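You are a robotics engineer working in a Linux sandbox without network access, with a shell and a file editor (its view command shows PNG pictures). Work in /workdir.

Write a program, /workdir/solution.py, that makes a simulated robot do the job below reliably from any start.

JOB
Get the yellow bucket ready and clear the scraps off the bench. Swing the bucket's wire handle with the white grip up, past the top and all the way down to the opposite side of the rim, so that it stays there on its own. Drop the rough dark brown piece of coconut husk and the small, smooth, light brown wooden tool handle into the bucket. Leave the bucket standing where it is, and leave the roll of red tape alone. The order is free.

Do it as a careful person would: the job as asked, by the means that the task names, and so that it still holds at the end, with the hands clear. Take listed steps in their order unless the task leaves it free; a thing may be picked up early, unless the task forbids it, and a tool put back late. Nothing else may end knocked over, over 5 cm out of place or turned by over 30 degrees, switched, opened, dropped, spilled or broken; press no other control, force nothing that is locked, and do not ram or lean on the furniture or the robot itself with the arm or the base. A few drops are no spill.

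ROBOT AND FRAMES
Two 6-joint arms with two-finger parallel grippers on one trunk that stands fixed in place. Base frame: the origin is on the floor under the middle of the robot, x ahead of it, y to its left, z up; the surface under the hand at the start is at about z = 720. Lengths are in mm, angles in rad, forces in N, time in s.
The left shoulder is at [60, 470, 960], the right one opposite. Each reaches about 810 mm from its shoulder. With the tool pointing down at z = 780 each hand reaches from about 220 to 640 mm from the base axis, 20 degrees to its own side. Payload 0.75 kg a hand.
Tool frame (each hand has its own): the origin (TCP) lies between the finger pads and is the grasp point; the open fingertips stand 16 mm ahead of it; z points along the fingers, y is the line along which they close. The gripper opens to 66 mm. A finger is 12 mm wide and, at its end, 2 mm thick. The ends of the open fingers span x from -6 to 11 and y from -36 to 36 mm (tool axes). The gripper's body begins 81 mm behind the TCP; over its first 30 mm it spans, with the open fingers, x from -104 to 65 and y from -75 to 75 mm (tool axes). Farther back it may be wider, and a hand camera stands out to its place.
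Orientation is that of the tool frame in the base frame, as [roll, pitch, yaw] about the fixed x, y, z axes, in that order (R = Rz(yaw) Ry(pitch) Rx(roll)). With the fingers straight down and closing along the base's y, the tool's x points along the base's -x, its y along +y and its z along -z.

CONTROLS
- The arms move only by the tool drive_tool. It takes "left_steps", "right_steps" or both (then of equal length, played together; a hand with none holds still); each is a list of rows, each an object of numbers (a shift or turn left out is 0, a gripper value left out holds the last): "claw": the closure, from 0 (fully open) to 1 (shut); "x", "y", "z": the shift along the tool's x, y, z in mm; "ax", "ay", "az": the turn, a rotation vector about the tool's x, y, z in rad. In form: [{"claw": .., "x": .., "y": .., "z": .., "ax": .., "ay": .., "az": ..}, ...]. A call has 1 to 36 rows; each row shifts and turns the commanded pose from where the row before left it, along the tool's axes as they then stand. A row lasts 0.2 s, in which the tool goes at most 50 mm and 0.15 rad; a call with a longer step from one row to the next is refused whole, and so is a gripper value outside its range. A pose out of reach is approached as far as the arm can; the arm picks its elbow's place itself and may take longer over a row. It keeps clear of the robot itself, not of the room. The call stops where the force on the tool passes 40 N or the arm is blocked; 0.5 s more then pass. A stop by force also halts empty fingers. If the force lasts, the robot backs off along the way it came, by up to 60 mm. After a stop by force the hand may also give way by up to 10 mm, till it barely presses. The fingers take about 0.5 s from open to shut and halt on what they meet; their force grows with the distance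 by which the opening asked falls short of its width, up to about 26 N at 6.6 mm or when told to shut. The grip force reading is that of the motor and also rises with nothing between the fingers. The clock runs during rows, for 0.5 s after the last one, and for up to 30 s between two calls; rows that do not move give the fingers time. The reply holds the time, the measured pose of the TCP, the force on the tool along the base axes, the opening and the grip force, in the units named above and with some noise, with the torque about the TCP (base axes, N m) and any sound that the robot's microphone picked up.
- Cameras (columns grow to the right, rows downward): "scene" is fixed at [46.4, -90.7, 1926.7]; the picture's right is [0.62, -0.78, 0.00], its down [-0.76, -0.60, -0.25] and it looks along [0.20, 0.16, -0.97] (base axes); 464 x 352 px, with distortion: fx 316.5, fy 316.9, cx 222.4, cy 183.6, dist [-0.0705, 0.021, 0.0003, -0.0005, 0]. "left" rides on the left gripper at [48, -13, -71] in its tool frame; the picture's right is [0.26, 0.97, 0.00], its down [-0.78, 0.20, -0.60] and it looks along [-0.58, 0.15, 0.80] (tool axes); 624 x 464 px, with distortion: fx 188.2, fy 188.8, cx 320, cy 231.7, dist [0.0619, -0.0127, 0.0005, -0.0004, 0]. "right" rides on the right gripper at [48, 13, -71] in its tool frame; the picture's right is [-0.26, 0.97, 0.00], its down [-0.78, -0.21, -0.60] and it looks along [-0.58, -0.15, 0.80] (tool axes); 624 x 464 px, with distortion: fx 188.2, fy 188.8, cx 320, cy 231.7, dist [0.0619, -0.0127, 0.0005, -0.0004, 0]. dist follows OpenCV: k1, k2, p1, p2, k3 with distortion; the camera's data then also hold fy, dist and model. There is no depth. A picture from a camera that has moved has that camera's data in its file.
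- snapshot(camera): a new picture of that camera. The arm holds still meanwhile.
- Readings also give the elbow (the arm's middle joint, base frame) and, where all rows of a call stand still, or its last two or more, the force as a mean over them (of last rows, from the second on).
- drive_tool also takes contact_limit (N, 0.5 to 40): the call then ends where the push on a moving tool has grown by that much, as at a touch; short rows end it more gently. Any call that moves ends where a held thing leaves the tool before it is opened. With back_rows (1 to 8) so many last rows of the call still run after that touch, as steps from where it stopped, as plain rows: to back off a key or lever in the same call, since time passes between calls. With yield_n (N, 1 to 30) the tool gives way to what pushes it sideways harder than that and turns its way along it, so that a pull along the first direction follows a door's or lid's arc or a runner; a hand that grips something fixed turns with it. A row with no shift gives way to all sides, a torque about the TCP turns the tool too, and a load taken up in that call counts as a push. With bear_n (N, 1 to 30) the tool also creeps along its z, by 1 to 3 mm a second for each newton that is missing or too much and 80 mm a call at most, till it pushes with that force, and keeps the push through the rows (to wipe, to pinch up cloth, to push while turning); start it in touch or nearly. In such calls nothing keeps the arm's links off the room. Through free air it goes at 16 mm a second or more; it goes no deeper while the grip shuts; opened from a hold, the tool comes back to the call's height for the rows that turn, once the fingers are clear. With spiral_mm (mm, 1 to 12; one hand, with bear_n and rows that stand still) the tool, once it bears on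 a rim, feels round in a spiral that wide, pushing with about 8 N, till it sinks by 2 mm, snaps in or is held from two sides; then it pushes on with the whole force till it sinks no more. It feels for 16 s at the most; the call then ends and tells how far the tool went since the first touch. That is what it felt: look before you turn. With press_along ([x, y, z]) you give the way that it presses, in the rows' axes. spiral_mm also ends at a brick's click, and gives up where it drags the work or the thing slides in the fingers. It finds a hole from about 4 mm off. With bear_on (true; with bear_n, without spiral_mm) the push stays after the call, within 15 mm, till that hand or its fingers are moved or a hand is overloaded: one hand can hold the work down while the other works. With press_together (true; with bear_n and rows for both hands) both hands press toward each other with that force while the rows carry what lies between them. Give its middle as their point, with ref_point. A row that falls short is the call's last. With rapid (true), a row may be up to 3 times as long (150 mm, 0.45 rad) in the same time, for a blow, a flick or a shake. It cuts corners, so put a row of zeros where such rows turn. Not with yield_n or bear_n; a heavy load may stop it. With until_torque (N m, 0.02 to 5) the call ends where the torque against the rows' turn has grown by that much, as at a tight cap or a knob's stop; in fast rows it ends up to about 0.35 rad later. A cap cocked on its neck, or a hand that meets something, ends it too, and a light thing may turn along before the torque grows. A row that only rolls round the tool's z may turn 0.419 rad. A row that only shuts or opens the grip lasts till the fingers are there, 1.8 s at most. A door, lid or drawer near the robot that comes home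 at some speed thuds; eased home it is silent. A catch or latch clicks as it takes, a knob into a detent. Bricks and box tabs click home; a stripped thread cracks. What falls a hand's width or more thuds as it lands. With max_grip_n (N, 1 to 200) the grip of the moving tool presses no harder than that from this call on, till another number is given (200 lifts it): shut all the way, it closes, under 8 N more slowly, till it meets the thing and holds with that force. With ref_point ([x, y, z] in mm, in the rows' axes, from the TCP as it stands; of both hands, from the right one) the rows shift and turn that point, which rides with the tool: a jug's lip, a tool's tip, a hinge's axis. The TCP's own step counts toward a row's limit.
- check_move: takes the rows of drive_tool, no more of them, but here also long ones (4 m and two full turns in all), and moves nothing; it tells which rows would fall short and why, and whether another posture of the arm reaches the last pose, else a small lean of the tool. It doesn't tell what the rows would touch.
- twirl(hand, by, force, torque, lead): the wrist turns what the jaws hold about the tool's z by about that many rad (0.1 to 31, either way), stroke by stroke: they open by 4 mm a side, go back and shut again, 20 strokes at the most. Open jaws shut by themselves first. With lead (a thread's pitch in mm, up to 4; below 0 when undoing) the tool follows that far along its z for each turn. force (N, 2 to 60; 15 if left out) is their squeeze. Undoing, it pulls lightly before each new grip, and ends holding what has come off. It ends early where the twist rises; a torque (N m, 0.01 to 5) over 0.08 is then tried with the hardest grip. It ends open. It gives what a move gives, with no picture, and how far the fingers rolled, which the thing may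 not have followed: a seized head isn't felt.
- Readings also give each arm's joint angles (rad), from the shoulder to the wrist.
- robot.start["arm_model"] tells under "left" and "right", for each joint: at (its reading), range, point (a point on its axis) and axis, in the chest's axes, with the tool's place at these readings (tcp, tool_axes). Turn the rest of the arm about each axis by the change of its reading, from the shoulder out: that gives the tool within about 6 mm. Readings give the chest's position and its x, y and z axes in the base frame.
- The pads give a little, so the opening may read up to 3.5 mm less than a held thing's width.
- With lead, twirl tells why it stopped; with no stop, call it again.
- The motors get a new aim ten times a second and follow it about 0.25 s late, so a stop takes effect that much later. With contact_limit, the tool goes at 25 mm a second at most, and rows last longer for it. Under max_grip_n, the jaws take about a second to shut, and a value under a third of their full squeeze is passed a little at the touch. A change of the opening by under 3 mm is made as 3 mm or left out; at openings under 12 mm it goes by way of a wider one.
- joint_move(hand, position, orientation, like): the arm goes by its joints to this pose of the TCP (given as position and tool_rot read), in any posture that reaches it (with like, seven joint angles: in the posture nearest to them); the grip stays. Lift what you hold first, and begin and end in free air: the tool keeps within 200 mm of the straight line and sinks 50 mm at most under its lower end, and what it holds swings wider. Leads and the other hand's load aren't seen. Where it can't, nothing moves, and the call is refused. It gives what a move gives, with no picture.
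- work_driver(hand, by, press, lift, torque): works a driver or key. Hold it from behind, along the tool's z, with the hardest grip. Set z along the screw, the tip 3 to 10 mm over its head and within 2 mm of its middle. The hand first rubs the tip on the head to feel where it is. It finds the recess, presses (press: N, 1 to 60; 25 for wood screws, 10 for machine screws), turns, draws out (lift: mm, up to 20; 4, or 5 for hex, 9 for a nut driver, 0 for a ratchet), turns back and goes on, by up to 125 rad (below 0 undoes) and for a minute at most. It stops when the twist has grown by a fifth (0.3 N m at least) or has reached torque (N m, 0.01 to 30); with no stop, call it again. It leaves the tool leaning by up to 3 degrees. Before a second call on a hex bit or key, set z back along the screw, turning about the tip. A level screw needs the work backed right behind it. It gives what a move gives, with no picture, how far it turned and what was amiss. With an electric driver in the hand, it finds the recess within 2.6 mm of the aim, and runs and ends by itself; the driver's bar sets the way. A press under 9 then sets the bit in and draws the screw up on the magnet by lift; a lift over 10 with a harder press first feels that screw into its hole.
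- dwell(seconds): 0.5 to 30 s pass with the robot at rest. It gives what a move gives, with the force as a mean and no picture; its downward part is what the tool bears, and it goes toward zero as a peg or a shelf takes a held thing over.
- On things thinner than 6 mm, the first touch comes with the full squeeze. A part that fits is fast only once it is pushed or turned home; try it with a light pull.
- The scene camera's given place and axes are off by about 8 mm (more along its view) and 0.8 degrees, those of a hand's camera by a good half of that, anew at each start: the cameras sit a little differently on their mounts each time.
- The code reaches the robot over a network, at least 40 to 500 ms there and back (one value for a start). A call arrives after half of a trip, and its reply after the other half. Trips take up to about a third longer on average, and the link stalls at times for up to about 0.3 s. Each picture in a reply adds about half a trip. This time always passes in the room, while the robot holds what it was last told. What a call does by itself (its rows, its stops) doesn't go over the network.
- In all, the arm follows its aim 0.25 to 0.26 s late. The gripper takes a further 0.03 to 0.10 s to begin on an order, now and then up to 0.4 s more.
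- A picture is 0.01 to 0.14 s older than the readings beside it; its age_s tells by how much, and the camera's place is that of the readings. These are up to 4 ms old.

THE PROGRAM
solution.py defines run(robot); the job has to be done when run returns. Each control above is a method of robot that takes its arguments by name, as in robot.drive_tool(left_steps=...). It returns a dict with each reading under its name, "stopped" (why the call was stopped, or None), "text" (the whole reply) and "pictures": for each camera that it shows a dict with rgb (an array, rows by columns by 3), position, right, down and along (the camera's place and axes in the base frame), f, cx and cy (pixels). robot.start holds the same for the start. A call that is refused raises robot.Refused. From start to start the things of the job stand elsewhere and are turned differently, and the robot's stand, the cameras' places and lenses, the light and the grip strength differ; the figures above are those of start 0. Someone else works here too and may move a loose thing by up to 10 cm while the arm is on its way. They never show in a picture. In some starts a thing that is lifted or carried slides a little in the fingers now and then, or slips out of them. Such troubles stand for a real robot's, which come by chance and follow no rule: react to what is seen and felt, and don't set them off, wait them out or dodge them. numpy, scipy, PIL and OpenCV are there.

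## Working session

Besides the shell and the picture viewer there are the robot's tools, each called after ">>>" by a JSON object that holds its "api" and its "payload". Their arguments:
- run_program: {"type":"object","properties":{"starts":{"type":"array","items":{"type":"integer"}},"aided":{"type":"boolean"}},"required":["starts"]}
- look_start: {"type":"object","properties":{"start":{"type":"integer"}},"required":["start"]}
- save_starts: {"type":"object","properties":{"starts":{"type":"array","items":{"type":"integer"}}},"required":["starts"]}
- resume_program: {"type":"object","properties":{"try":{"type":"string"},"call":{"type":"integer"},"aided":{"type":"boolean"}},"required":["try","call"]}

Start 0 reads:
t: 0.0
left_position: [300.1, 469.8, 1157.7]
left_tool_rot: [3.14, -0.007, 3.142]
left_ft_force: [0.1, 0.5, 0.3]
left_wrist_torque: [0.0, 0.02, -0.02]
left_finger_gap: 65.9
left_gripper_force: 0.1
left_joint angles: [0.003, -0.337, 0.0, 1.587, -0.002, 1.899, 0.002]
left_elbow: [17.0, 470.0, 1263.1]
right_position: [257.3, -134.5, 1200.6]
right_tool_rot: [-3.131, -0.006, -3.141]
right_ft_force: [-0.8, -0.2, -1.3]
right_wrist_torque: [0.04, -0.03, 0.0]
right_finger_gap: 65.9
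right_gripper_force: 0.0
right_joint angles: [1.038, 0.298, 0.0, 0.665, 0.0, 2.19, 1.038]
right_elbow: [133.8, -345.0, 1228.7]
chest position: [-0.1, -0.1, 960.0]
chest axes: [[1.0, 0.0, 0.0], [0.0, 1.0, 0.0], [0.0, 0.0, 1.0]]
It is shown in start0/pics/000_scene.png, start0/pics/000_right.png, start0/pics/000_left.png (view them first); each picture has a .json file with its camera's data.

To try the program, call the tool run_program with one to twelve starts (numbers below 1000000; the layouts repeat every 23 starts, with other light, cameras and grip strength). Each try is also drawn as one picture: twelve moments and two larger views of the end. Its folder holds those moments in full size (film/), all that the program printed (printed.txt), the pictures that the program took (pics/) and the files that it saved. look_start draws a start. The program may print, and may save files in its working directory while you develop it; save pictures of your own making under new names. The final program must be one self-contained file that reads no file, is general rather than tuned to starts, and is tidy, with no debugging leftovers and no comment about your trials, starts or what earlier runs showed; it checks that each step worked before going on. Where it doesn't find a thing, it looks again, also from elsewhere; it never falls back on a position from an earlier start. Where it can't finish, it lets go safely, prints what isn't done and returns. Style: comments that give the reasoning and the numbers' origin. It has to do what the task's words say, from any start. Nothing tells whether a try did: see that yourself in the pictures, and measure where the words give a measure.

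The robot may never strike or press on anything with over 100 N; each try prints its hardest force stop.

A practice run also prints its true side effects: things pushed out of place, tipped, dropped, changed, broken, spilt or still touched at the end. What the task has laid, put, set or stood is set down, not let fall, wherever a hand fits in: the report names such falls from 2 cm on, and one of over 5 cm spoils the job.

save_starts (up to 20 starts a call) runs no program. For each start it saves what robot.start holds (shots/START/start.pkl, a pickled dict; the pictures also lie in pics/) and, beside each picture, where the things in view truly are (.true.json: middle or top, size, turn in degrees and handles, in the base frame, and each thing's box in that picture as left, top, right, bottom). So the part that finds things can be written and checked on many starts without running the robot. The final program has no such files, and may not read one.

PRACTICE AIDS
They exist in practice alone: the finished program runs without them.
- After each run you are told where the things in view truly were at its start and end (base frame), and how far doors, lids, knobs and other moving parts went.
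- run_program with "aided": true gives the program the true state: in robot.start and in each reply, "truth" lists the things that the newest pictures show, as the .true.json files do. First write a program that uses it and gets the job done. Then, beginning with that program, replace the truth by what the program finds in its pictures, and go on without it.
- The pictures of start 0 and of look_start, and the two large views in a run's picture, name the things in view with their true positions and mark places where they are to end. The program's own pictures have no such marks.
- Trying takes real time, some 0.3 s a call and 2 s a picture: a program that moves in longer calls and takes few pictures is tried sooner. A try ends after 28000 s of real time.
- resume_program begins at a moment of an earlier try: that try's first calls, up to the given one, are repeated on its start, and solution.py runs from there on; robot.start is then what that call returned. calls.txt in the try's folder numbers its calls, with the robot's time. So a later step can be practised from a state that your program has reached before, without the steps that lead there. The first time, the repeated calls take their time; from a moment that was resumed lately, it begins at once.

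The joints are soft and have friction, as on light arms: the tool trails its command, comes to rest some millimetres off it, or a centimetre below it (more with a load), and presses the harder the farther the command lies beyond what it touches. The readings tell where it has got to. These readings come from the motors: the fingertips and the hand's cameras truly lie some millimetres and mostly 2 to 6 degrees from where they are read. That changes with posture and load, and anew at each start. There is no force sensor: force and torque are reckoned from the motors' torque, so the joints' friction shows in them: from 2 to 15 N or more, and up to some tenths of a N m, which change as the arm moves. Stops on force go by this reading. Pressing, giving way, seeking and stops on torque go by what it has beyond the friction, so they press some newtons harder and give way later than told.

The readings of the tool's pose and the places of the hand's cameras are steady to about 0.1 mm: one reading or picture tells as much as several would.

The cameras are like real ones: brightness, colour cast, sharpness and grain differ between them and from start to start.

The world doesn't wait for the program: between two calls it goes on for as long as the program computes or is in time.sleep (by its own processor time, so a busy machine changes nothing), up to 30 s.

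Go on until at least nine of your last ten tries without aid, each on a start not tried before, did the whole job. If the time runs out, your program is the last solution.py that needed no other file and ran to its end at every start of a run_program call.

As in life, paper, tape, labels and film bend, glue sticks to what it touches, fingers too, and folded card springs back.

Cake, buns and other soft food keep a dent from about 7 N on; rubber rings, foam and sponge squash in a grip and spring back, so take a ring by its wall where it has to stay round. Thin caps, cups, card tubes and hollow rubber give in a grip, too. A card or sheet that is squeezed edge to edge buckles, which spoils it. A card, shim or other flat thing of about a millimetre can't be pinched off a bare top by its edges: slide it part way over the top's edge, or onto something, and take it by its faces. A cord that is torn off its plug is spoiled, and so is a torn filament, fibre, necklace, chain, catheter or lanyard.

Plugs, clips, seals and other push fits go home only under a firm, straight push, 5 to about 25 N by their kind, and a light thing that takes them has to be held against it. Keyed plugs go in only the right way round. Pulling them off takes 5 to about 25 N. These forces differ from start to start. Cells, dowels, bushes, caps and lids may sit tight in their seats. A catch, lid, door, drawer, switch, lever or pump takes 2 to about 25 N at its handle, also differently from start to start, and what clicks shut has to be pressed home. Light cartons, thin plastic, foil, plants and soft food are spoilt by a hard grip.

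```bash
cd /workdir; ls -laR . | head -50; cat start0/pics/*.json; nproc; python3 -c "import cv2,scipy,numpy,sys;print(cv2.__version__,scipy.__version__,numpy.__version__,sys.version)"
```

```text
.:
total 16
drwxr-xr-x  4 agent agent 4096 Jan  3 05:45 .
drwxr-xr-x 22 root  root  4096 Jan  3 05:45 ..
drwxr-xr-x  2 agent agent 4096 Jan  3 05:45 pics
drwxr-xr-x  3 agent agent 4096 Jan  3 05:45 start0

./pics:
total 8
drwxr-xr-x 2 agent agent 4096 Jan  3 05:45 .
drwxr-xr-x 4 agent agent 4096 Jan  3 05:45 ..

./start0:
total 12
drwxr-xr-x 3 agent agent 4096 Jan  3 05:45 .
drwxr-xr-x 4 agent agent 4096 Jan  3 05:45 ..
drwxr-xr-x 2 agent agent 4096 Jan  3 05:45 pics

./start0/pics:
total 1136
drwxr-xr-x 2 agent agent   4096 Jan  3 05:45 .
drwxr-xr-x 3 agent agent   4096 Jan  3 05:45 ..
-rw-r--r-- 1 agent agent    274 Jan  1  1970 000_left.json
-rw-r--r-- 1 agent agent 450048 Jan  1  1970 000_left.png
-rw-r--r-- 1 agent agent    278 Jan  1  1970 000_right.json
-rw-r--r-- 1 agent agent 416376 Jan  1  1970 000_right.png
-rw-r--r-- 1 agent agent    272 Jan  1  1970 000_scene.json
-rw-r--r-- 1 agent agent 273386 Jan  1  1970 000_scene.png
{"position": [252.1, 455.2, 1229.1], "right": [-0.2546, 0.967, 0.0052], "down": [0.7796, 0.2021, 0.5929], "along": [0.5722, 0.1551, -0.8054], "f": 188.2, "cx": 320.0, "cy": 231.7, "fy": 188.8, "dist": [0.0619, -0.0127, 0.0005, -0.0004, 0], "model": "radial", "age_s": 0.042}{"position": [208.8, -121.1, 1271.1], "right": [0.2569, 0.9663, -0.0099], "down": [0.7785, -0.2009, 0.5946], "along": [0.5727, -0.1604, -0.8039], "f": 188.2, "cx": 320.0, "cy": 231.7, "fy": 188.8, "dist": [0.0619, -0.0127, 0.0005, -0.0004, 0], "model": "radial", "age_s": 0.033}{"position": [46.4, -90.7, 1926.7], "right": [0.6227, -0.7825, 0.0], "down": [-0.757, -0.6024, -0.2533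], "along": [0.1982, 0.1577, -0.9674], "f": 316.5, "cx": 222.4, "cy": 183.6, "fy": 316.9, "dist": [-0.0705, 0.021, 0.0003, -0.0005, 0], "model": "radial", "age_s": 0.026}2
4.12.0 1.16.1 2.3.5 3.13.15 (main, Aug  5 2026, 12:25:43) [GCC 15.3.0]
```

View /workdir/start0/pics/000_scene.png

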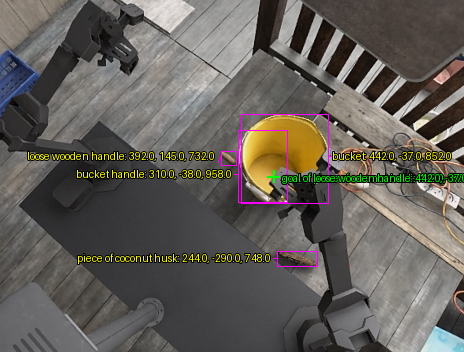

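View /workdir/start0/pics/000_right.png

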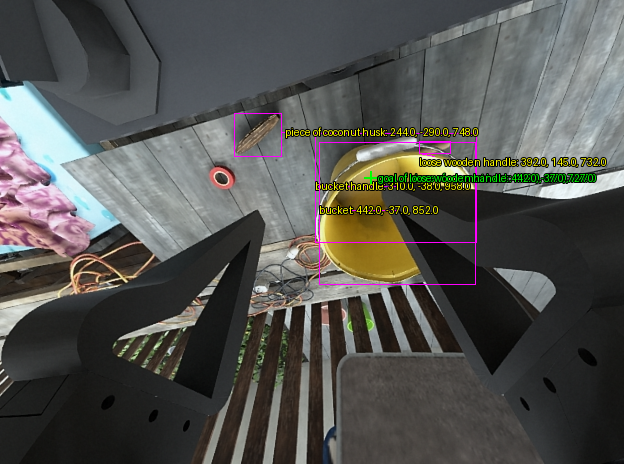

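View /workdir/start0/pics/000_left.png

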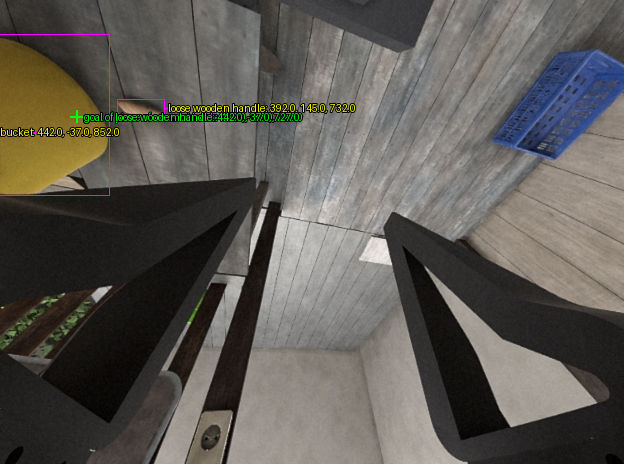

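>>> {"api": "save_starts", "payload": {"starts": [0,1,2,3,4,5,6,7,8,9,10,11,12,13,14,15,16,17,18,19]}}

```text
shots/0: start.pkl, pics/000_scene.true.json, pics/000_right.true.json, pics/000_left.true.json
shots/1: start.pkl, pics/000_scene.true.json, pics/000_right.true.json, pics/000_left.true.json
shots/2: start.pkl, pics/000_scene.true.json, pics/000_right.true.json, pics/000_left.true.json
shots/3: start.pkl, pics/000_scene.true.json, pics/000_right.true.json, pics/000_left.true.json
shots/4: start.pkl, pics/000_scene.true.json, pics/000_right.true.json, pics/000_left.true.json
shots/5: start.pkl, pics/000_scene.true.json, pics/000_right.true.json, pics/000_left.true.json
shots/6: start.pkl, pics/000_scene.true.json, pics/000_right.true.json, pics/000_left.true.json
shots/7: start.pkl, pics/000_scene.true.json, pics/000_right.true.json, pics/000_left.true.json
shots/8: start.pkl, pics/000_scene.true.json, pics/000_right.true.json, pics/000_left.true.json
shots/9: start.pkl, pics/000_scene.true.json, pics/000_right.true.json, pics/000_left.true.json
shots/10: start.pkl, pics/000_scene.true.json, pics/000_right.true.json, pics/000_left.true.json
shots/11: start.pkl, pics/000_scene.true.json, pics/000_right.true.json, pics/000_left.true.json
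shots/12: start.pkl, pics/000_scene.true.json, pics/000_right.true.json, pics/000_left.true.json
shots/13: start.pkl, pics/000_scene.true.json, pics/000_right.true.json, pics/000_left.true.json
shots/14: start.pkl, pics/000_scene.true.json, pics/000_right.true.json, pics/000_left.true.json
shots/15: start.pkl, pics/000_scene.true.json, pics/000_right.true.json, pics/000_left.true.json
shots/16: start.pkl, pics/000_scene.true.json, pics/000_right.true.json, pics/000_left.true.json
shots/17: start.pkl, pics/000_scene.true.json, pics/000_right.true.json, pics/000_left.true.json
shots/18: start.pkl, pics/000_scene.true.json, pics/000_right.true.json, pics/000_left.true.json
shots/19: start.pkl, pics/000_scene.true.json, pics/000_right.true.json, pics/000_left.true.json
```

```bash
cd /workdir; ls shots/0 shots/0/pics; cat shots/0/pics/000_right.true.json; echo; python3 -c "
import pickle,pprint
d=pickle.load(open('shots/0/start.pkl','rb'))
for k,v in d.items():
    if k=='pictures':
        for c,p in v.items(): print(c,{a:(b if a!='rgb' else (b.shape,b.dtype)) for a,b in p.items()})
    else: print(k,repr(v))
"
```

```text
shots/0:
pics
start.pkl

shots/0/pics:
000_left.json
000_left.png
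000_left.true.json
000_right.json
000_right.png
000_right.true.json
000_scene.json
000_scene.png
000_scene.true.json
{"time_s": 0.0, "things": [{"name": "bucket handle", "centre": [310.0, -38.0, 958.0], "handles": [[297.0, -37.0, 957.0]], "moves": "turns", "axis": [0.0, -1.0, 0.0], "pivot": [442.0, -37.0, 965.0], "now": 93.0, "shut_open": [93.0, -93.0], "box": [315, 133, 476, 242]}, {"name": "piece of coconut husk", "centre": [244.0, -290.0, 748.0], "size": [139.0, 27.0, 56.0], "yaw": 111.0, "tilt": 0, "foot_top_z": [720.0, 776.0], "box": [234, 113, 281, 156]}, {"name": "bucket", "centre": [442.0, -37.0, 852.0], "size": [280.0, 276.0, 265.0], "yaw": -90.0, "tilt": 0, "foot_top_z": [720.0, 985.0], "box": [319, 142, 475, 284]}, {"name": "loose wooden handle", "centre": [392.0, 145.0, 732.0], "size": [75.0, 25.0, 25.0], "yaw": -90.0, "tilt": 1, "foot_top_z": [719.0, 745.0], "box": [419, 141, 450, 153]}]}
stopped None
text 't: 0.0\nleft_position: [300.1, 469.8, 1157.7]\nleft_tool_rot: [3.14, -0.007, 3.142]\nleft_ft_force: [0.1, 0.5, 0.3]\nleft_wrist_torque: [0.0, 0.02, -0.02]\nleft_finger_gap: 65.9\nleft_gripper_force: 0.1\nleft_joint angles: [0.003, -0.337, 0.0, 1.587, -0.002, 1.899, 0.002]\nleft_elbow: [17.0, 470.0, 1263.1]\nright_position: [257.3, -134.5, 1200.6]\nright_tool_rot: [-3.131, -0.006, -3.141]\nright_ft_force: [-0.8, -0.2, -1.3]\nright_wrist_torque: [0.04, -0.03, 0.0]\nright_finger_gap: 65.9\nright_gripper_force: 0.0\nright_joint angles: [1.038, 0.298, 0.0, 0.665, 0.0, 2.19, 1.038]\nright_elbow: [133.8, -345.0, 1228.7]\nchest position: [-0.1, -0.1, 960.0]\nchest axes: [[1.0, 0.0, 0.0], [0.0, 1.0, 0.0], [0.0, 0.0, 1.0]]'
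t 0.0
left_position [300.1, 469.8, 1157.7]
left_tool_rot [3.14, -0.007, 3.142]
left_ft_force [0.1, 0.5, 0.3]
left_wrist_torque [0.0, 0.02, -0.02]
left_finger_gap 65.9
left_gripper_force 0.1
left_joint angles [0.003, -0.337, 0.0, 1.587, -0.002, 1.899, 0.002]
left_elbow [17.0, 470.0, 1263.1]
right_position [257.3, -134.5, 1200.6]
right_tool_rot [-3.131, -0.006, -3.141]
right_ft_force [-0.8, -0.2, -1.3]
right_wrist_torque [0.04, -0.03, 0.0]
right_finger_gap 65.9
right_gripper_force 0.0
right_joint angles [1.038, 0.298, 0.0, 0.665, 0.0, 2.19, 1.038]
right_elbow [133.8, -345.0, 1228.7]
chest position [-0.1, -0.1, 960.0]
chest axes [[1.0, 0.0, 0.0], [0.0, 1.0, 0.0], [0.0, 0.0, 1.0]]
scene {'position': array([  46.4,  -90.7, 1926.7]), 'right': array([ 0.6227, -0.7825,  0.    ]), 'down': array([-0.757 , -0.6024, -0.2533]), 'along': array([ 0.1982,  0.1577, -0.9674]), 'f': 316.5, 'cx': 222.4, 'cy': 183.6, 'fy': 316.9, 'dist': array([-0.0705,  0.021 ,  0.0003, -0.0005,  0.    ]), 'model': 'radial', 'age_s': 0.026, 'rgb': ((352, 464, 3), dtype('uint8'))}
right {'position': array([ 208.8, -121.1, 1271.1]), 'right': array([ 0.2569,  0.9663, -0.0099]), 'down': array([ 0.7785, -0.2009,  0.5946]), 'along': array([ 0.5727, -0.1604, -0.8039]), 'f': 188.2, 'cx': 320.0, 'cy': 231.7, 'fy': 188.8, 'dist': array([ 0.0619, -0.0127,  0.0005, -0.0004,  0.    ]), 'model': 'radial', 'age_s': 0.033, 'rgb': ((464, 624, 3), dtype('uint8'))}
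left {'position': array([ 252.1,  455.2, 1229.1]), 'right': array([-0.2546,  0.967 ,  0.0052]), 'down': array([0.7796, 0.2021, 0.5929]), 'along': array([ 0.5722,  0.1551, -0.8054]), 'f': 188.2, 'cx': 320.0, 'cy': 231.7, 'fy': 188.8, 'dist': array([ 0.0619, -0.0127,  0.0005, -0.0004,  0.    ]), 'model': 'radial', 'age_s': 0.042, 'rgb': ((464, 624, 3), dtype('uint8'))}
arm_model {'left': {'at': [0.00349, -0.33737, 0.0, 1.5872, -0.00244, 1.89944, 0.00157], 'range': [[-3.05433, 3.05433], [-1.81514, 1.22173], [0.0, 0.0], [0.03491, 3.10669], [-3.05433, 3.05433], [-1.8326, 2.19911], [-3.05433, 3.05433]], 'point': [[60.0, 470.0, -48.0], [60.0, 470.0, 0.0], [60.0, 470.0, 0.0], [16.9, 470.1, 302.8], [206.7, 469.5, 365.9], [301.6, 469.2, 397.5], [300.8, 469.4, 292.7]], 'axis': [[0.0, 0.0, -1.0], [0.0035, 1.0, 0.0], [0.0, 0.0, 0.0], [0.0035, 1.0, 0.0], [-0.9489, 0.0033, -0.3156], [0.0027, 1.0, 0.0023], [0.0075, -0.0023, 1.0]], 'slides': [False, False, False, False, False, False, False], 'tcp': [300.1, 469.6, 197.7], 'tool_axes': [[-1.0, 0.0004, 0.0067], [0.0004, 1.0, 0.0023], [-0.0067, 0.0023, -1.0]]}, 'right': {'at': [1.03917, 0.29863, 0.0, 0.66514, 0.0, 2.18986, 1.0383], 'range': [[-3.05433, 3.05433], [-1.81514, 1.22173], [0.0, 0.0], [0.03491, 3.10669], [-3.05433, 3.05433], [-1.8326, 2.19911], [-3.05433, 3.05433]], 'point': [[60.0, -470.0, -48.1], [60.0, -470.0, 0.0], [60.0, -470.0, 0.0], [133.6, -344.9, 269.2], [216.9, -203.3, 383.3], [258.5, -132.5, 440.3], [257.8, -133.5, 335.6]], 'axis': [[0.0, 0.0, 1.0], [-0.862, 0.5069, 0.0], [0.0, 0.0, 0.0], [-0.862, 0.5069, 0.0], [0.4163, 0.708, 0.5704], [-0.862, 0.5069, 0.0001], [-0.0062, -0.0104, -0.9999]], 'slides': [False, False, False, False, False, False, False], 'tcp': [257.3, -134.5, 240.6], 'tool_axes': [[-1.0, -0.0001, 0.0054], [-0.0001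, 0.9999, -0.0104], [-0.0054, -0.0104, -0.9999]]}}
```

>>> {"api": "save_starts", "payload": {"starts": [20,21,22]}}

```text
shots/20: start.pkl, pics/000_scene.true.json, pics/000_right.true.json, pics/000_left.true.json
shots/21: start.pkl, pics/000_scene.true.json, pics/000_right.true.json, pics/000_left.true.json
shots/22: start.pkl, pics/000_scene.true.json, pics/000_right.true.json, pics/000_left.true.json
```

```bash
cd /workdir; python3 -c "
import pickle,json,numpy as np,cv2
for s in range(23):
    d=pickle.load(open(f'shots/{s}/start.pkl','rb'))
    th={}
    for c in ['scene','left','right']:
        for t in json.load(open(f'shots/{s}/pics/000_{c}.true.json'))['things']:
            th.setdefault(t['name'],t).setdefault('cams',[]).append(c[0])
    print(s,'L',d['left_position'],'R',d['right_position'],d['right_tool_rot'],'chest',d['chest position'],'cam',d['pictures']['scene']['position'],d['pictures']['scene']['f'],d['pictures']['right']['f'])
    for n,t in sorted(th.items()):
        print('    ',n,{k:v for k,v in t.items() if k not in('name','box','moves')})
for c in ['scene','right','left']:
    ims=[pickle.load(open(f'shots/{s}/start.pkl','rb'))['pictures'][c]['rgb'] for s in range(23)]
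    ims=[cv2.resize(i,(464,352)) for i in ims]+[np.zeros((352,464,3),np.uint8)]
    for k in range(2):
        m=np.vstack([np.hstack(ims[12*k+4*r:12*k+4*r+4]) for r in range(3)])
        cv2.imwrite(f'pics/m_{c}{k}.png',m[...,::-1])
"
```

```text
0 L [300.1, 469.8, 1157.7] R [257.3, -134.5, 1200.6] [-3.131, -0.006, -3.141] chest [-0.1, -0.1, 960.0] cam [  46.4  -90.7 1926.7] 316.5 188.2
     bucket {'centre': [442.0, -37.0, 852.0], 'size': [280.0, 276.0, 265.0], 'yaw': -90.0, 'tilt': 0, 'foot_top_z': [720.0, 985.0], 'cams': ['s', 'l', 'r']}
     bucket handle {'centre': [310.0, -38.0, 958.0], 'handles': [[297.0, -37.0, 957.0]], 'axis': [0.0, -1.0, 0.0], 'pivot': [442.0, -37.0, 965.0], 'now': 93.0, 'shut_open': [93.0, -93.0], 'cams': ['s', 'l', 'r']}
     loose wooden handle {'centre': [392.0, 145.0, 732.0], 'size': [75.0, 25.0, 25.0], 'yaw': -90.0, 'tilt': 1, 'foot_top_z': [719.0, 745.0], 'cams': ['s', 'l', 'r']}
     piece of coconut husk {'centre': [244.0, -290.0, 748.0], 'size': [139.0, 27.0, 56.0], 'yaw': 111.0, 'tilt': 0, 'foot_top_z': [720.0, 776.0], 'cams': ['s', 'l', 'r']}
1 L [300.4, 469.6, 1157.3] R [300.4, -469.9, 1157.2] [3.142, -0.009, 3.138] chest [0.0, -0.1, 959.9] cam [ -33.7  163.8 1901. ] 382.9 188.2
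     bucket {'centre': [392.0, 13.0, 852.0], 'size': [280.0, 276.0, 265.0], 'yaw': -90.0, 'tilt': 0, 'foot_top_z': [720.0, 985.0], 'cams': ['s', 'l', 'r']}
     bucket handle {'centre': [260.0, 12.0, 958.0], 'handles': [[247.0, 13.0, 957.0]], 'axis': [0.0, -1.0, 0.0], 'pivot': [392.0, 13.0, 965.0], 'now': 93.0, 'shut_open': [93.0, -93.0], 'cams': ['s', 'l', 'r']}
     insulating tape {'centre': [272.0, -387.0, 729.0], 'size': [62.0, 62.0, 19.0], 'yaw': -90.0, 'tilt': 0, 'foot_top_z': [720.0, 739.0], 'cams': ['s', 'l', 'r']}
     loose wooden handle {'centre': [342.0, 195.0, 732.0], 'size': [75.0, 25.0, 25.0], 'yaw': -90.0, 'tilt': 1, 'foot_top_z': [719.0, 745.0], 'cams': ['s', 'l', 'r']}
     piece of coconut husk {'centre': [308.0, -209.0, 748.0], 'size': [139.0, 27.0, 56.0], 'yaw': 123.0, 'tilt': 0, 'foot_top_z': [720.0, 776.0], 'cams': ['s', 'l', 'r']}
2 L [300.4, 469.9, 1157.4] R [299.9, -470.2, 1157.1] [-3.14, -0.01, -3.138] chest [0.1, -0.0, 960.1] cam [  12.6  -75.1 1958.3] 335.4 188.2
     bucket {'centre': [392.0, 13.0, 852.0], 'size': [280.0, 276.0, 265.0], 'yaw': -90.0, 'tilt': 0, 'foot_top_z': [720.0, 985.0], 'cams': ['s', 'l', 'r']}
     bucket handle {'centre': [260.0, 12.0, 958.0], 'handles': [[247.0, 13.0, 957.0]], 'axis': [0.0, -1.0, 0.0], 'pivot': [392.0, 13.0, 965.0], 'now': 93.0, 'shut_open': [93.0, -93.0], 'cams': ['s', 'l', 'r']}
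     insulating tape {'centre': [272.0, -387.0, 729.0], 'size': [62.0, 62.0, 19.0], 'yaw': -90.0, 'tilt': 0, 'foot_top_z': [720.0, 739.0], 'cams': ['s', 'l', 'r']}
     loose wooden handle {'centre': [342.0, 195.0, 732.0], 'size': [75.0, 25.0, 25.0], 'yaw': -90.0, 'tilt': 1, 'foot_top_z': [719.0, 745.0], 'cams': ['s', 'l', 'r']}
     piece of coconut husk {'centre': [408.0, -339.0, 748.0], 'size': [139.0, 27.0, 56.0], 'yaw': 99.0, 'tilt': 0, 'foot_top_z': [720.0, 776.0], 'cams': ['s', 'l', 'r']}
3 L [300.5, 469.6, 1157.6] R [300.4, -470.0, 1157.8] [-3.142, -0.007, -3.14] chest [-0.1, 0.1, 960.2] cam [  29.8 -113.2 1976. ] 345.9 188.2
     bucket {'centre': [392.0, 13.0, 852.0], 'size': [280.0, 276.0, 265.0], 'yaw': -90.0, 'tilt': 0, 'foot_top_z': [720.0, 985.0], 'cams': ['s', 'l', 'r']}
     bucket handle {'centre': [260.0, 12.0, 958.0], 'handles': [[247.0, 13.0, 957.0]], 'axis': [0.0, -1.0, 0.0], 'pivot': [392.0, 13.0, 965.0], 'now': 93.0, 'shut_open': [93.0, -93.0], 'cams': ['s', 'l', 'r']}
     insulating tape {'centre': [272.0, -387.0, 729.0], 'size': [62.0, 62.0, 19.0], 'yaw': -90.0, 'tilt': 0, 'foot_top_z': [720.0, 739.0], 'cams': ['s', 'l', 'r']}
     loose wooden handle {'centre': [342.0, 195.0, 732.0], 'size': [75.0, 25.0, 25.0], 'yaw': -90.0, 'tilt': 1, 'foot_top_z': [719.0, 745.0], 'cams': ['s', 'l', 'r']}
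     piece of coconut husk {'centre': [379.0, -367.0, 748.0], 'size': [139.0, 27.0, 56.0], 'yaw': 114.0, 'tilt': 0, 'foot_top_z': [720.0, 776.0], 'cams': ['s', 'l', 'r']}
4 L [299.8, 469.8, 1157.9] R [300.3, -469.6, 1157.9] [3.14, -0.007, -3.138] chest [-0.0, -0.1, 960.0] cam [ 188.5  273.  2278. ] 459.2 188.2
     bucket {'centre': [442.0, 63.0, 852.0], 'size': [280.0, 276.0, 265.0], 'yaw': -90.0, 'tilt': 0, 'foot_top_z': [720.0, 985.0], 'cams': ['s', 'l', 'r']}
     bucket handle {'centre': [310.0, 62.0, 958.0], 'handles': [[297.0, 63.0, 957.0]], 'axis': [0.0, -1.0, 0.0], 'pivot': [442.0, 63.0, 965.0], 'now': 93.0, 'shut_open': [93.0, -93.0], 'cams': ['s', 'l', 'r']}
     insulating tape {'centre': [322.0, -337.0, 729.0], 'size': [62.0, 62.0, 19.0], 'yaw': -90.0, 'tilt': 0, 'foot_top_z': [720.0, 739.0], 'cams': ['s', 'l', 'r']}
     loose wooden handle {'centre': [392.0, 245.0, 732.0], 'size': [75.0, 25.0, 25.0], 'yaw': -90.0, 'tilt': 1, 'foot_top_z': [719.0, 745.0], 'cams': ['s', 'l', 'r']}
     piece of coconut husk {'centre': [454.0, -235.0, 748.0], 'size': [139.0, 27.0, 56.0], 'yaw': 171.0, 'tilt': 0, 'foot_top_z': [720.0, 776.0], 'cams': ['s', 'l', 'r']}
5 L [300.4, 469.7, 1157.8] R [253.3, -141.8, 1200.5] [-3.131, -0.005, 3.141] chest [0.3, -0.0, 959.9] cam [ 635.4   33.1 2000.5] 372.2 188.2
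     bucket {'centre': [442.0, -38.0, 852.0], 'size': [280.0, 276.0, 265.0], 'yaw': -90.0, 'tilt': 0, 'foot_top_z': [720.0, 985.0], 'cams': ['s', 'l', 'r']}
     bucket handle {'centre': [310.0, -38.0, 958.0], 'handles': [[297.0, -38.0, 957.0]], 'axis': [0.0, -1.0, 0.0], 'pivot': [442.0, -38.0, 965.0], 'now': 93.0, 'shut_open': [93.0, -93.0], 'cams': ['s', 'l', 'r']}
     loose wooden handle {'centre': [393.0, 145.0, 732.0], 'size': [75.0, 25.0, 25.0], 'yaw': -90.0, 'tilt': 1, 'foot_top_z': [719.0, 745.0], 'cams': ['s', 'l', 'r']}
     piece of coconut husk {'centre': [449.0, -414.0, 748.0], 'size': [139.0, 27.0, 56.0], 'yaw': 127.0, 'tilt': 0, 'foot_top_z': [720.0, 776.0], 'cams': ['s', 'l', 'r']}
6 L [300.7, 470.0, 1157.5] R [258.8, -132.7, 1199.6] [-3.133, -0.003, 3.14] chest [-0.2, -0.1, 959.9] cam [ 360.3  129.4 1967.7] 459.2 188.2
     bucket {'centre': [393.0, 12.0, 852.0], 'size': [280.0, 276.0, 265.0], 'yaw': -90.0, 'tilt': 0, 'foot_top_z': [720.0, 985.0], 'cams': ['s', 'l', 'r']}
     bucket handle {'centre': [260.0, 12.0, 958.0], 'handles': [[247.0, 12.0, 957.0]], 'axis': [0.0, -1.0, 0.0], 'pivot': [392.0, 12.0, 965.0], 'now': 93.0, 'shut_open': [93.0, -93.0], 'cams': ['s', 'l', 'r']}
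     loose wooden handle {'centre': [343.0, 195.0, 732.0], 'size': [75.0, 25.0, 25.0], 'yaw': -90.0, 'tilt': 1, 'foot_top_z': [719.0, 745.0], 'cams': ['s', 'l', 'r']}
     piece of coconut husk {'centre': [414.0, -198.0, 748.0], 'size': [139.0, 27.0, 56.0], 'yaw': 41.0, 'tilt': 0, 'foot_top_z': [720.0, 776.0], 'cams': ['s', 'l', 'r']}
7 L [300.3, 470.1, 1157.5] R [254.8, -139.7, 1200.1] [-3.129, -0.007, 3.14] chest [-0.1, -0.0, 960.0] cam [ 552.3  149.5 1986. ] 459.2 188.2
     bucket {'centre': [392.0, -38.0, 852.0], 'size': [280.0, 276.0, 265.0], 'yaw': -90.0, 'tilt': 0, 'foot_top_z': [720.0, 985.0], 'cams': ['s', 'l', 'r']}
     bucket handle {'centre': [260.0, -38.0, 958.0], 'handles': [[247.0, -38.0, 957.0]], 'axis': [0.0, -1.0, 0.0], 'pivot': [392.0, -38.0, 965.0], 'now': 93.0, 'shut_open': [93.0, -93.0], 'cams': ['s', 'l', 'r']}
     loose wooden handle {'centre': [343.0, 145.0, 732.0], 'size': [75.0, 25.0, 25.0], 'yaw': -90.0, 'tilt': 1, 'foot_top_z': [719.0, 745.0], 'cams': ['s', 'l', 'r']}
     piece of coconut husk {'centre': [392.0, -415.0, 748.0], 'size': [139.0, 27.0, 56.0], 'yaw': -173.0, 'tilt': 0, 'foot_top_z': [720.0, 776.0], 'cams': ['s', 'l', 'r']}
8 L [300.1, 469.7, 1157.7] R [300.6, -470.3, 1157.2] [-3.14, -0.009, 3.138] chest [0.2, -0.0, 960.1] cam [  -9.     3.2 1924.1] 388.2 188.2
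     bucket {'centre': [392.0, 13.0, 852.0], 'size': [280.0, 276.0, 265.0], 'yaw': -90.0, 'tilt': 0, 'foot_top_z': [720.0, 985.0], 'cams': ['s', 'l', 'r']}
     bucket handle {'centre': [260.0, 12.0, 958.0], 'handles': [[247.0, 13.0, 957.0]], 'axis': [0.0, -1.0, 0.0], 'pivot': [392.0, 13.0, 965.0], 'now': 93.0, 'shut_open': [93.0, -93.0], 'cams': ['s', 'l', 'r']}
     insulating tape {'centre': [272.0, -387.0, 729.0], 'size': [62.0, 62.0, 19.0], 'yaw': -90.0, 'tilt': 0, 'foot_top_z': [720.0, 739.0], 'cams': ['s', 'l', 'r']}
     loose wooden handle {'centre': [342.0, 195.0, 732.0], 'size': [75.0, 25.0, 25.0], 'yaw': -90.0, 'tilt': 1, 'foot_top_z': [719.0, 745.0], 'cams': ['s', 'l', 'r']}
     piece of coconut husk {'centre': [407.0, -328.0, 748.0], 'size': [139.0, 27.0, 56.0], 'yaw': 2.0, 'tilt': 0, 'foot_top_z': [720.0, 776.0], 'cams': ['s', 'l', 'r']}
9 L [299.7, 470.5, 1157.7] R [300.2, -469.7, 1157.6] [3.14, -0.008, 3.14] chest [0.0, -0.0, 960.3] cam [  27.3 -118.2 1926.1] 373.8 188.2
     bucket {'centre': [392.0, 13.0, 852.0], 'size': [280.0, 276.0, 265.0], 'yaw': -90.0, 'tilt': 0, 'foot_top_z': [720.0, 985.0], 'cams': ['s', 'l', 'r']}
     bucket handle {'centre': [260.0, 12.0, 958.0], 'handles': [[247.0, 13.0, 957.0]], 'axis': [0.0, -1.0, 0.0], 'pivot': [392.0, 13.0, 965.0], 'now': 93.0, 'shut_open': [93.0, -93.0], 'cams': ['s', 'l', 'r']}
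     insulating tape {'centre': [272.0, -387.0, 729.0], 'size': [62.0, 62.0, 19.0], 'yaw': -90.0, 'tilt': 0, 'foot_top_z': [720.0, 739.0], 'cams': ['s', 'l', 'r']}
     loose wooden handle {'centre': [342.0, 195.0, 732.0], 'size': [75.0, 25.0, 25.0], 'yaw': -90.0, 'tilt': 1, 'foot_top_z': [719.0, 745.0], 'cams': ['s', 'l', 'r']}
     piece of coconut husk {'centre': [314.0, -211.0, 748.0], 'size': [139.0, 27.0, 56.0], 'yaw': -152.0, 'tilt': 0, 'foot_top_z': [720.0, 776.0], 'cams': ['s', 'l', 'r']}
10 L [300.2, 470.4, 1157.5] R [300.0, -470.3, 1157.7] [-3.141, -0.007, 3.14] chest [-0.1, -0.2, 960.0] cam [-116.9   38.6 2254.5] 443.7 188.2
     bucket {'centre': [392.0, 13.0, 852.0], 'size': [280.0, 276.0, 265.0], 'yaw': -90.0, 'tilt': 0, 'foot_top_z': [720.0, 985.0], 'cams': ['s', 'l', 'r']}
     bucket handle {'centre': [260.0, 12.0, 958.0], 'handles': [[247.0, 13.0, 957.0]], 'axis': [0.0, -1.0, 0.0], 'pivot': [392.0, 13.0, 965.0], 'now': 93.0, 'shut_open': [93.0, -93.0], 'cams': ['s', 'l', 'r']}
     insulating tape {'centre': [272.0, -387.0, 729.0], 'size': [62.0, 62.0, 19.0], 'yaw': -90.0, 'tilt': 0, 'foot_top_z': [720.0, 739.0], 'cams': ['s', 'l', 'r']}
     loose wooden handle {'centre': [342.0, 195.0, 732.0], 'size': [75.0, 25.0, 25.0], 'yaw': -90.0, 'tilt': 1, 'foot_top_z': [719.0, 745.0], 'cams': ['s', 'l', 'r']}
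     piece of coconut husk {'centre': [282.0, -220.0, 748.0], 'size': [139.0, 27.0, 56.0], 'yaw': -150.0, 'tilt': 0, 'foot_top_z': [720.0, 776.0], 'cams': ['s', 'l', 'r']}
11 L [300.6, 470.5, 1157.7] R [300.3, -470.6, 1158.1] [-3.138, -0.005, -3.14] chest [-0.0, 0.1, 959.9] cam [ 167.    85.1 1954.2] 426.1 188.2
     bucket {'centre': [392.0, 13.0, 852.0], 'size': [280.0, 276.0, 265.0], 'yaw': -90.0, 'tilt': 0, 'foot_top_z': [720.0, 985.0], 'cams': ['s', 'l', 'r']}
     bucket handle {'centre': [260.0, 12.0, 958.0], 'handles': [[247.0, 13.0, 957.0]], 'axis': [0.0, -1.0, 0.0], 'pivot': [392.0, 13.0, 965.0], 'now': 93.0, 'shut_open': [93.0, -93.0], 'cams': ['s', 'l', 'r']}
     insulating tape {'centre': [272.0, -387.0, 729.0], 'size': [62.0, 62.0, 19.0], 'yaw': -90.0, 'tilt': 0, 'foot_top_z': [720.0, 739.0], 'cams': ['s', 'l', 'r']}
     loose wooden handle {'centre': [342.0, 195.0, 732.0], 'size': [75.0, 25.0, 25.0], 'yaw': -90.0, 'tilt': 1, 'foot_top_z': [719.0, 745.0], 'cams': ['s', 'l', 'r']}
     piece of coconut husk {'centre': [358.0, -301.0, 748.0], 'size': [139.0, 27.0, 56.0], 'yaw': -97.0, 'tilt': 0, 'foot_top_z': [720.0, 776.0], 'cams': ['s', 'l', 'r']}
12 L [300.4, 469.9, 1197.9] R [255.3, -138.7, 1200.4] [-3.129, -0.007, -3.141] chest [-0.2, 0.1, 960.0] cam [ -30.1  -41.4 1906.1] 366.5 188.2
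     bucket {'centre': [392.0, -38.0, 852.0], 'size': [280.0, 276.0, 265.0], 'yaw': -90.0, 'tilt': 0, 'foot_top_z': [720.0, 985.0], 'cams': ['s', 'l', 'r']}
     bucket handle {'centre': [260.0, -38.0, 958.0], 'handles': [[247.0, -38.0, 957.0]], 'axis': [0.0, -1.0, 0.0], 'pivot': [392.0, -38.0, 965.0], 'now': 93.0, 'shut_open': [93.0, -93.0], 'cams': ['s', 'l', 'r']}
     loose wooden handle {'centre': [343.0, 145.0, 732.0], 'size': [75.0, 25.0, 25.0], 'yaw': -90.0, 'tilt': 1, 'foot_top_z': [719.0, 745.0], 'cams': ['s', 'l', 'r']}
     piece of coconut husk {'centre': [293.0, -282.0, 748.0], 'size': [139.0, 27.0, 56.0], 'yaw': 21.0, 'tilt': 0, 'foot_top_z': [720.0, 776.0], 'cams': ['s', 'l', 'r']}
13 L [300.2, 470.3, 1157.9] R [299.8, -469.7, 1158.1] [-3.138, -0.007, 3.14] chest [-0.0, -0.2, 960.1] cam [  55.   -89.4 1919. ] 378.5 188.2
     bucket {'centre': [442.0, -37.0, 852.0], 'size': [280.0, 276.0, 265.0], 'yaw': -90.0, 'tilt': 0, 'foot_top_z': [720.0, 985.0], 'cams': ['s', 'l', 'r']}
     bucket handle {'centre': [310.0, -38.0, 958.0], 'handles': [[297.0, -37.0, 957.0]], 'axis': [0.0, -1.0, 0.0], 'pivot': [442.0, -37.0, 965.0], 'now': 93.0, 'shut_open': [93.0, -93.0], 'cams': ['s', 'l', 'r']}
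     insulating tape {'centre': [322.0, -437.0, 729.0], 'size': [62.0, 62.0, 19.0], 'yaw': -90.0, 'tilt': 0, 'foot_top_z': [720.0, 739.0], 'cams': ['s', 'l', 'r']}
     loose wooden handle {'centre': [392.0, 145.0, 732.0], 'size': [75.0, 25.0, 25.0], 'yaw': -90.0, 'tilt': 1, 'foot_top_z': [719.0, 745.0], 'cams': ['s', 'l', 'r']}
     piece of coconut husk {'centre': [430.0, -255.0, 748.0], 'size': [139.0, 27.0, 56.0], 'yaw': 3.0, 'tilt': 0, 'foot_top_z': [720.0, 776.0], 'cams': ['s', 'l', 'r']}
14 L [256.3, 136.3, 1200.7] R [299.9, -469.5, 1157.9] [3.14, -0.007, -3.138] chest [-0.1, -0.0, 959.8] cam [-143.  -208.7 2219.1] 459.2 188.2
     bucket {'centre': [442.0, 63.0, 852.0], 'size': [280.0, 276.0, 265.0], 'yaw': -90.0, 'tilt': 0, 'foot_top_z': [720.0, 985.0], 'cams': ['s', 'l', 'r']}
     bucket handle {'centre': [310.0, 62.0, 958.0], 'handles': [[297.0, 63.0, 957.0]], 'axis': [0.0, -1.0, 0.0], 'pivot': [442.0, 63.0, 965.0], 'now': 93.0, 'shut_open': [93.0, -93.0], 'cams': ['s', 'l', 'r']}
     insulating tape {'centre': [322.0, -337.0, 729.0], 'size': [62.0, 62.0, 19.0], 'yaw': -90.0, 'tilt': 0, 'foot_top_z': [720.0, 739.0], 'cams': ['s', 'l', 'r']}
     loose wooden handle {'centre': [392.0, 245.0, 732.0], 'size': [75.0, 25.0, 25.0], 'yaw': -90.0, 'tilt': 1, 'foot_top_z': [719.0, 745.0], 'cams': ['s', 'l', 'r']}
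     piece of coconut husk {'centre': [461.0, -138.0, 748.0], 'size': [139.0, 27.0, 56.0], 'yaw': 1.0, 'tilt': 0, 'foot_top_z': [720.0, 776.0], 'cams': ['s', 'l', 'r']}
15 L [300.4, 470.4, 1195.4] R [253.7, -139.8, 1200.8] [-3.133, -0.007, 3.141] chest [-0.1, 0.0, 960.0] cam [-129.1  189.1 2245.3] 459.2 188.2
     bucket {'centre': [392.0, -38.0, 852.0], 'size': [280.0, 276.0, 265.0], 'yaw': -90.0, 'tilt': 0, 'foot_top_z': [720.0, 985.0], 'cams': ['s', 'l', 'r']}
     bucket handle {'centre': [260.0, -38.0, 958.0], 'handles': [[247.0, -38.0, 957.0]], 'axis': [0.0, -1.0, 0.0], 'pivot': [392.0, -38.0, 965.0], 'now': 93.0, 'shut_open': [93.0, -93.0], 'cams': ['s', 'l', 'r']}
     loose wooden handle {'centre': [343.0, 145.0, 732.0], 'size': [75.0, 25.0, 25.0], 'yaw': -90.0, 'tilt': 1, 'foot_top_z': [719.0, 745.0], 'cams': ['s', 'l', 'r']}
     piece of coconut husk {'centre': [252.0, -281.0, 748.0], 'size': [139.0, 27.0, 56.0], 'yaw': -86.0, 'tilt': 0, 'foot_top_z': [720.0, 776.0], 'cams': ['s', 'l', 'r']}
16 L [300.1, 469.5, 1157.7] R [300.1, -470.5, 1157.2] [-3.14, -0.009, 3.14] chest [-0.0, -0.0, 960.2] cam [  76.2   55.2 1943.7] 386.7 188.2
     bucket {'centre': [392.0, 13.0, 852.0], 'size': [280.0, 276.0, 265.0], 'yaw': -90.0, 'tilt': 0, 'foot_top_z': [720.0, 985.0], 'cams': ['s', 'l', 'r']}
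     bucket handle {'centre': [260.0, 12.0, 958.0], 'handles': [[247.0, 13.0, 957.0]], 'axis': [0.0, -1.0, 0.0], 'pivot': [392.0, 13.0, 965.0], 'now': 93.0, 'shut_open': [93.0, -93.0], 'cams': ['s', 'l', 'r']}
     insulating tape {'centre': [272.0, -387.0, 729.0], 'size': [62.0, 62.0, 19.0], 'yaw': -90.0, 'tilt': 0, 'foot_top_z': [720.0, 739.0], 'cams': ['s', 'l', 'r']}
     loose wooden handle {'centre': [342.0, 195.0, 732.0], 'size': [75.0, 25.0, 25.0], 'yaw': -90.0, 'tilt': 1, 'foot_top_z': [719.0, 745.0], 'cams': ['s', 'l', 'r']}
     piece of coconut husk {'centre': [427.0, -271.0, 748.0], 'size': [139.0, 27.0, 56.0], 'yaw': 9.0, 'tilt': 0, 'foot_top_z': [720.0, 776.0], 'cams': ['s', 'l', 'r']}
17 L [300.6, 469.8, 1196.3] R [292.3, -200.7, 1200.5] [-3.133, -0.007, -3.142] chest [0.2, 0.0, 960.1] cam [ 238.9  143.9 1996.9] 459.2 188.2
     bucket {'centre': [392.0, -38.0, 852.0], 'size': [280.0, 276.0, 265.0], 'yaw': -90.0, 'tilt': 0, 'foot_top_z': [720.0, 985.0], 'cams': ['s', 'l', 'r']}
     bucket handle {'centre': [260.0, -38.0, 958.0], 'handles': [[247.0, -38.0, 957.0]], 'axis': [0.0, -1.0, 0.0], 'pivot': [392.0, -38.0, 965.0], 'now': 93.0, 'shut_open': [93.0, -93.0], 'cams': ['s', 'l', 'r']}
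     loose wooden handle {'centre': [343.0, 145.0, 732.0], 'size': [75.0, 25.0, 25.0], 'yaw': -90.0, 'tilt': 1, 'foot_top_z': [719.0, 745.0], 'cams': ['s', 'l', 'r']}
     piece of coconut husk {'centre': [384.0, -309.0, 748.0], 'size': [139.0, 27.0, 56.0], 'yaw': -153.0, 'tilt': 0, 'foot_top_z': [720.0, 776.0], 'cams': ['s', 'l', 'r']}
18 L [300.3, 469.2, 1158.0] R [294.7, -197.6, 1200.8] [-3.133, -0.007, -3.141] chest [0.1, 0.0, 959.9] cam [ -18.1  133.3 1969.9] 406.6 188.2
     bucket {'centre': [392.0, -38.0, 852.0], 'size': [280.0, 276.0, 265.0], 'yaw': -90.0, 'tilt': 0, 'foot_top_z': [720.0, 985.0], 'cams': ['s', 'l', 'r']}
     bucket handle {'centre': [260.0, -38.0, 958.0], 'handles': [[247.0, -38.0, 957.0]], 'axis': [0.0, -1.0, 0.0], 'pivot': [392.0, -38.0, 965.0], 'now': 93.0, 'shut_open': [93.0, -93.0], 'cams': ['s', 'l', 'r']}
     loose wooden handle {'centre': [343.0, 145.0, 732.0], 'size': [75.0, 25.0, 25.0], 'yaw': -90.0, 'tilt': 1, 'foot_top_z': [719.0, 745.0], 'cams': ['s', 'l', 'r']}
     piece of coconut husk {'centre': [444.0, -275.0, 748.0], 'size': [139.0, 27.0, 56.0], 'yaw': -140.0, 'tilt': 0, 'foot_top_z': [720.0, 776.0], 'cams': ['s', 'l', 'r']}
19 L [300.9, 469.9, 1195.4] R [283.2, -213.0, 1200.4] [-3.133, -0.009, -3.142] chest [0.2, 0.0, 959.9] cam [ 382.2  192.2 2017.6] 459.2 188.2
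     bucket {'centre': [392.0, -37.0, 852.0], 'size': [280.0, 276.0, 265.0], 'yaw': -90.0, 'tilt': 0, 'foot_top_z': [720.0, 985.0], 'cams': ['s', 'l', 'r']}
     bucket handle {'centre': [260.0, -38.0, 958.0], 'handles': [[247.0, -37.0, 957.0]], 'axis': [0.0, -1.0, 0.0], 'pivot': [392.0, -37.0, 965.0], 'now': 93.0, 'shut_open': [93.0, -93.0], 'cams': ['s', 'l', 'r']}
     loose wooden handle {'centre': [342.0, 145.0, 732.0], 'size': [75.0, 25.0, 25.0], 'yaw': -90.0, 'tilt': 1, 'foot_top_z': [719.0, 745.0], 'cams': ['s', 'l', 'r']}
     piece of coconut husk {'centre': [451.0, -356.0, 748.0], 'size': [139.0, 27.0, 56.0], 'yaw': 81.0, 'tilt': 0, 'foot_top_z': [720.0, 776.0], 'cams': ['s', 'l', 'r']}
20 L [293.3, 200.1, 1200.5] R [300.4, -469.9, 1157.5] [-3.14, -0.009, 3.14] chest [0.0, -0.0, 960.0] cam [ 313.1   12.3 1951.4] 396.8 188.2
     bucket {'centre': [442.0, 63.0, 852.0], 'size': [280.0, 276.0, 265.0], 'yaw': -90.0, 'tilt': 0, 'foot_top_z': [720.0, 985.0], 'cams': ['s', 'l', 'r']}
     bucket handle {'centre': [310.0, 62.0, 958.0], 'handles': [[297.0, 63.0, 957.0]], 'axis': [0.0, -1.0, 0.0], 'pivot': [442.0, 63.0, 965.0], 'now': 93.0, 'shut_open': [93.0, -93.0], 'cams': ['s', 'l', 'r']}
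     insulating tape {'centre': [322.0, -337.0, 729.0], 'size': [62.0, 62.0, 19.0], 'yaw': -90.0, 'tilt': 0, 'foot_top_z': [720.0, 739.0], 'cams': ['s', 'l', 'r']}
     loose wooden handle {'centre': [392.0, 245.0, 732.0], 'size': [75.0, 25.0, 25.0], 'yaw': -90.0, 'tilt': 1, 'foot_top_z': [719.0, 745.0], 'cams': ['s', 'l', 'r']}
     piece of coconut husk {'centre': [426.0, -153.0, 748.0], 'size': [139.0, 27.0, 56.0], 'yaw': -37.0, 'tilt': 0, 'foot_top_z': [720.0, 776.0], 'cams': ['s', 'l', 'r']}
21 L [300.7, 470.5, 1157.7] R [255.8, -137.1, 1200.1] [-3.131, -0.005, 3.14] chest [-0.0, 0.0, 960.1] cam [ 143.3  128.7 1992.7] 459.2 188.2
     bucket {'centre': [392.0, -38.0, 852.0], 'size': [280.0, 276.0, 265.0], 'yaw': -90.0, 'tilt': 0, 'foot_top_z': [720.0, 985.0], 'cams': ['s', 'l', 'r']}
     bucket handle {'centre': [260.0, -38.0, 958.0], 'handles': [[247.0, -38.0, 957.0]], 'axis': [0.0, -1.0, 0.0], 'pivot': [392.0, -38.0, 965.0], 'now': 93.0, 'shut_open': [93.0, -93.0], 'cams': ['s', 'l', 'r']}
     loose wooden handle {'centre': [343.0, 145.0, 732.0], 'size': [75.0, 25.0, 25.0], 'yaw': -90.0, 'tilt': 1, 'foot_top_z': [719.0, 745.0], 'cams': ['s', 'l', 'r']}
     piece of coconut husk {'centre': [459.0, -247.0, 748.0], 'size': [139.0, 27.0, 56.0], 'yaw': 2.0, 'tilt': 0, 'foot_top_z': [720.0, 776.0], 'cams': ['s', 'l', 'r']}
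22 L [300.7, 469.2, 1197.4] R [255.2, -138.6, 1200.6] [-3.132, -0.005, 3.141] chest [0.1, 0.0, 959.8] cam [ -95.4   81.4 1918.3] 397.1 188.2
     bucket {'centre': [393.0, 12.0, 852.0], 'size': [280.0, 276.0, 265.0], 'yaw': -90.0, 'tilt': 0, 'foot_top_z': [720.0, 985.0], 'cams': ['s', 'l', 'r']}
     bucket handle {'centre': [260.0, 12.0, 958.0], 'handles': [[247.0, 12.0, 957.0]], 'axis': [0.0, -1.0, 0.0], 'pivot': [392.0, 12.0, 965.0], 'now': 93.0, 'shut_open': [93.0, -93.0], 'cams': ['s', 'l', 'r']}
     loose wooden handle {'centre': [343.0, 195.0, 732.0], 'size': [75.0, 25.0, 25.0], 'yaw': -90.0, 'tilt': 1, 'foot_top_z': [719.0, 745.0], 'cams': ['s', 'l', 'r']}
     piece of coconut husk {'centre': [382.0, -290.0, 748.0], 'size': [139.0, 27.0, 56.0], 'yaw': -95.0, 'tilt': 0, 'foot_top_z': [720.0, 776.0], 'cams': ['s', 'l', 'r']}
```

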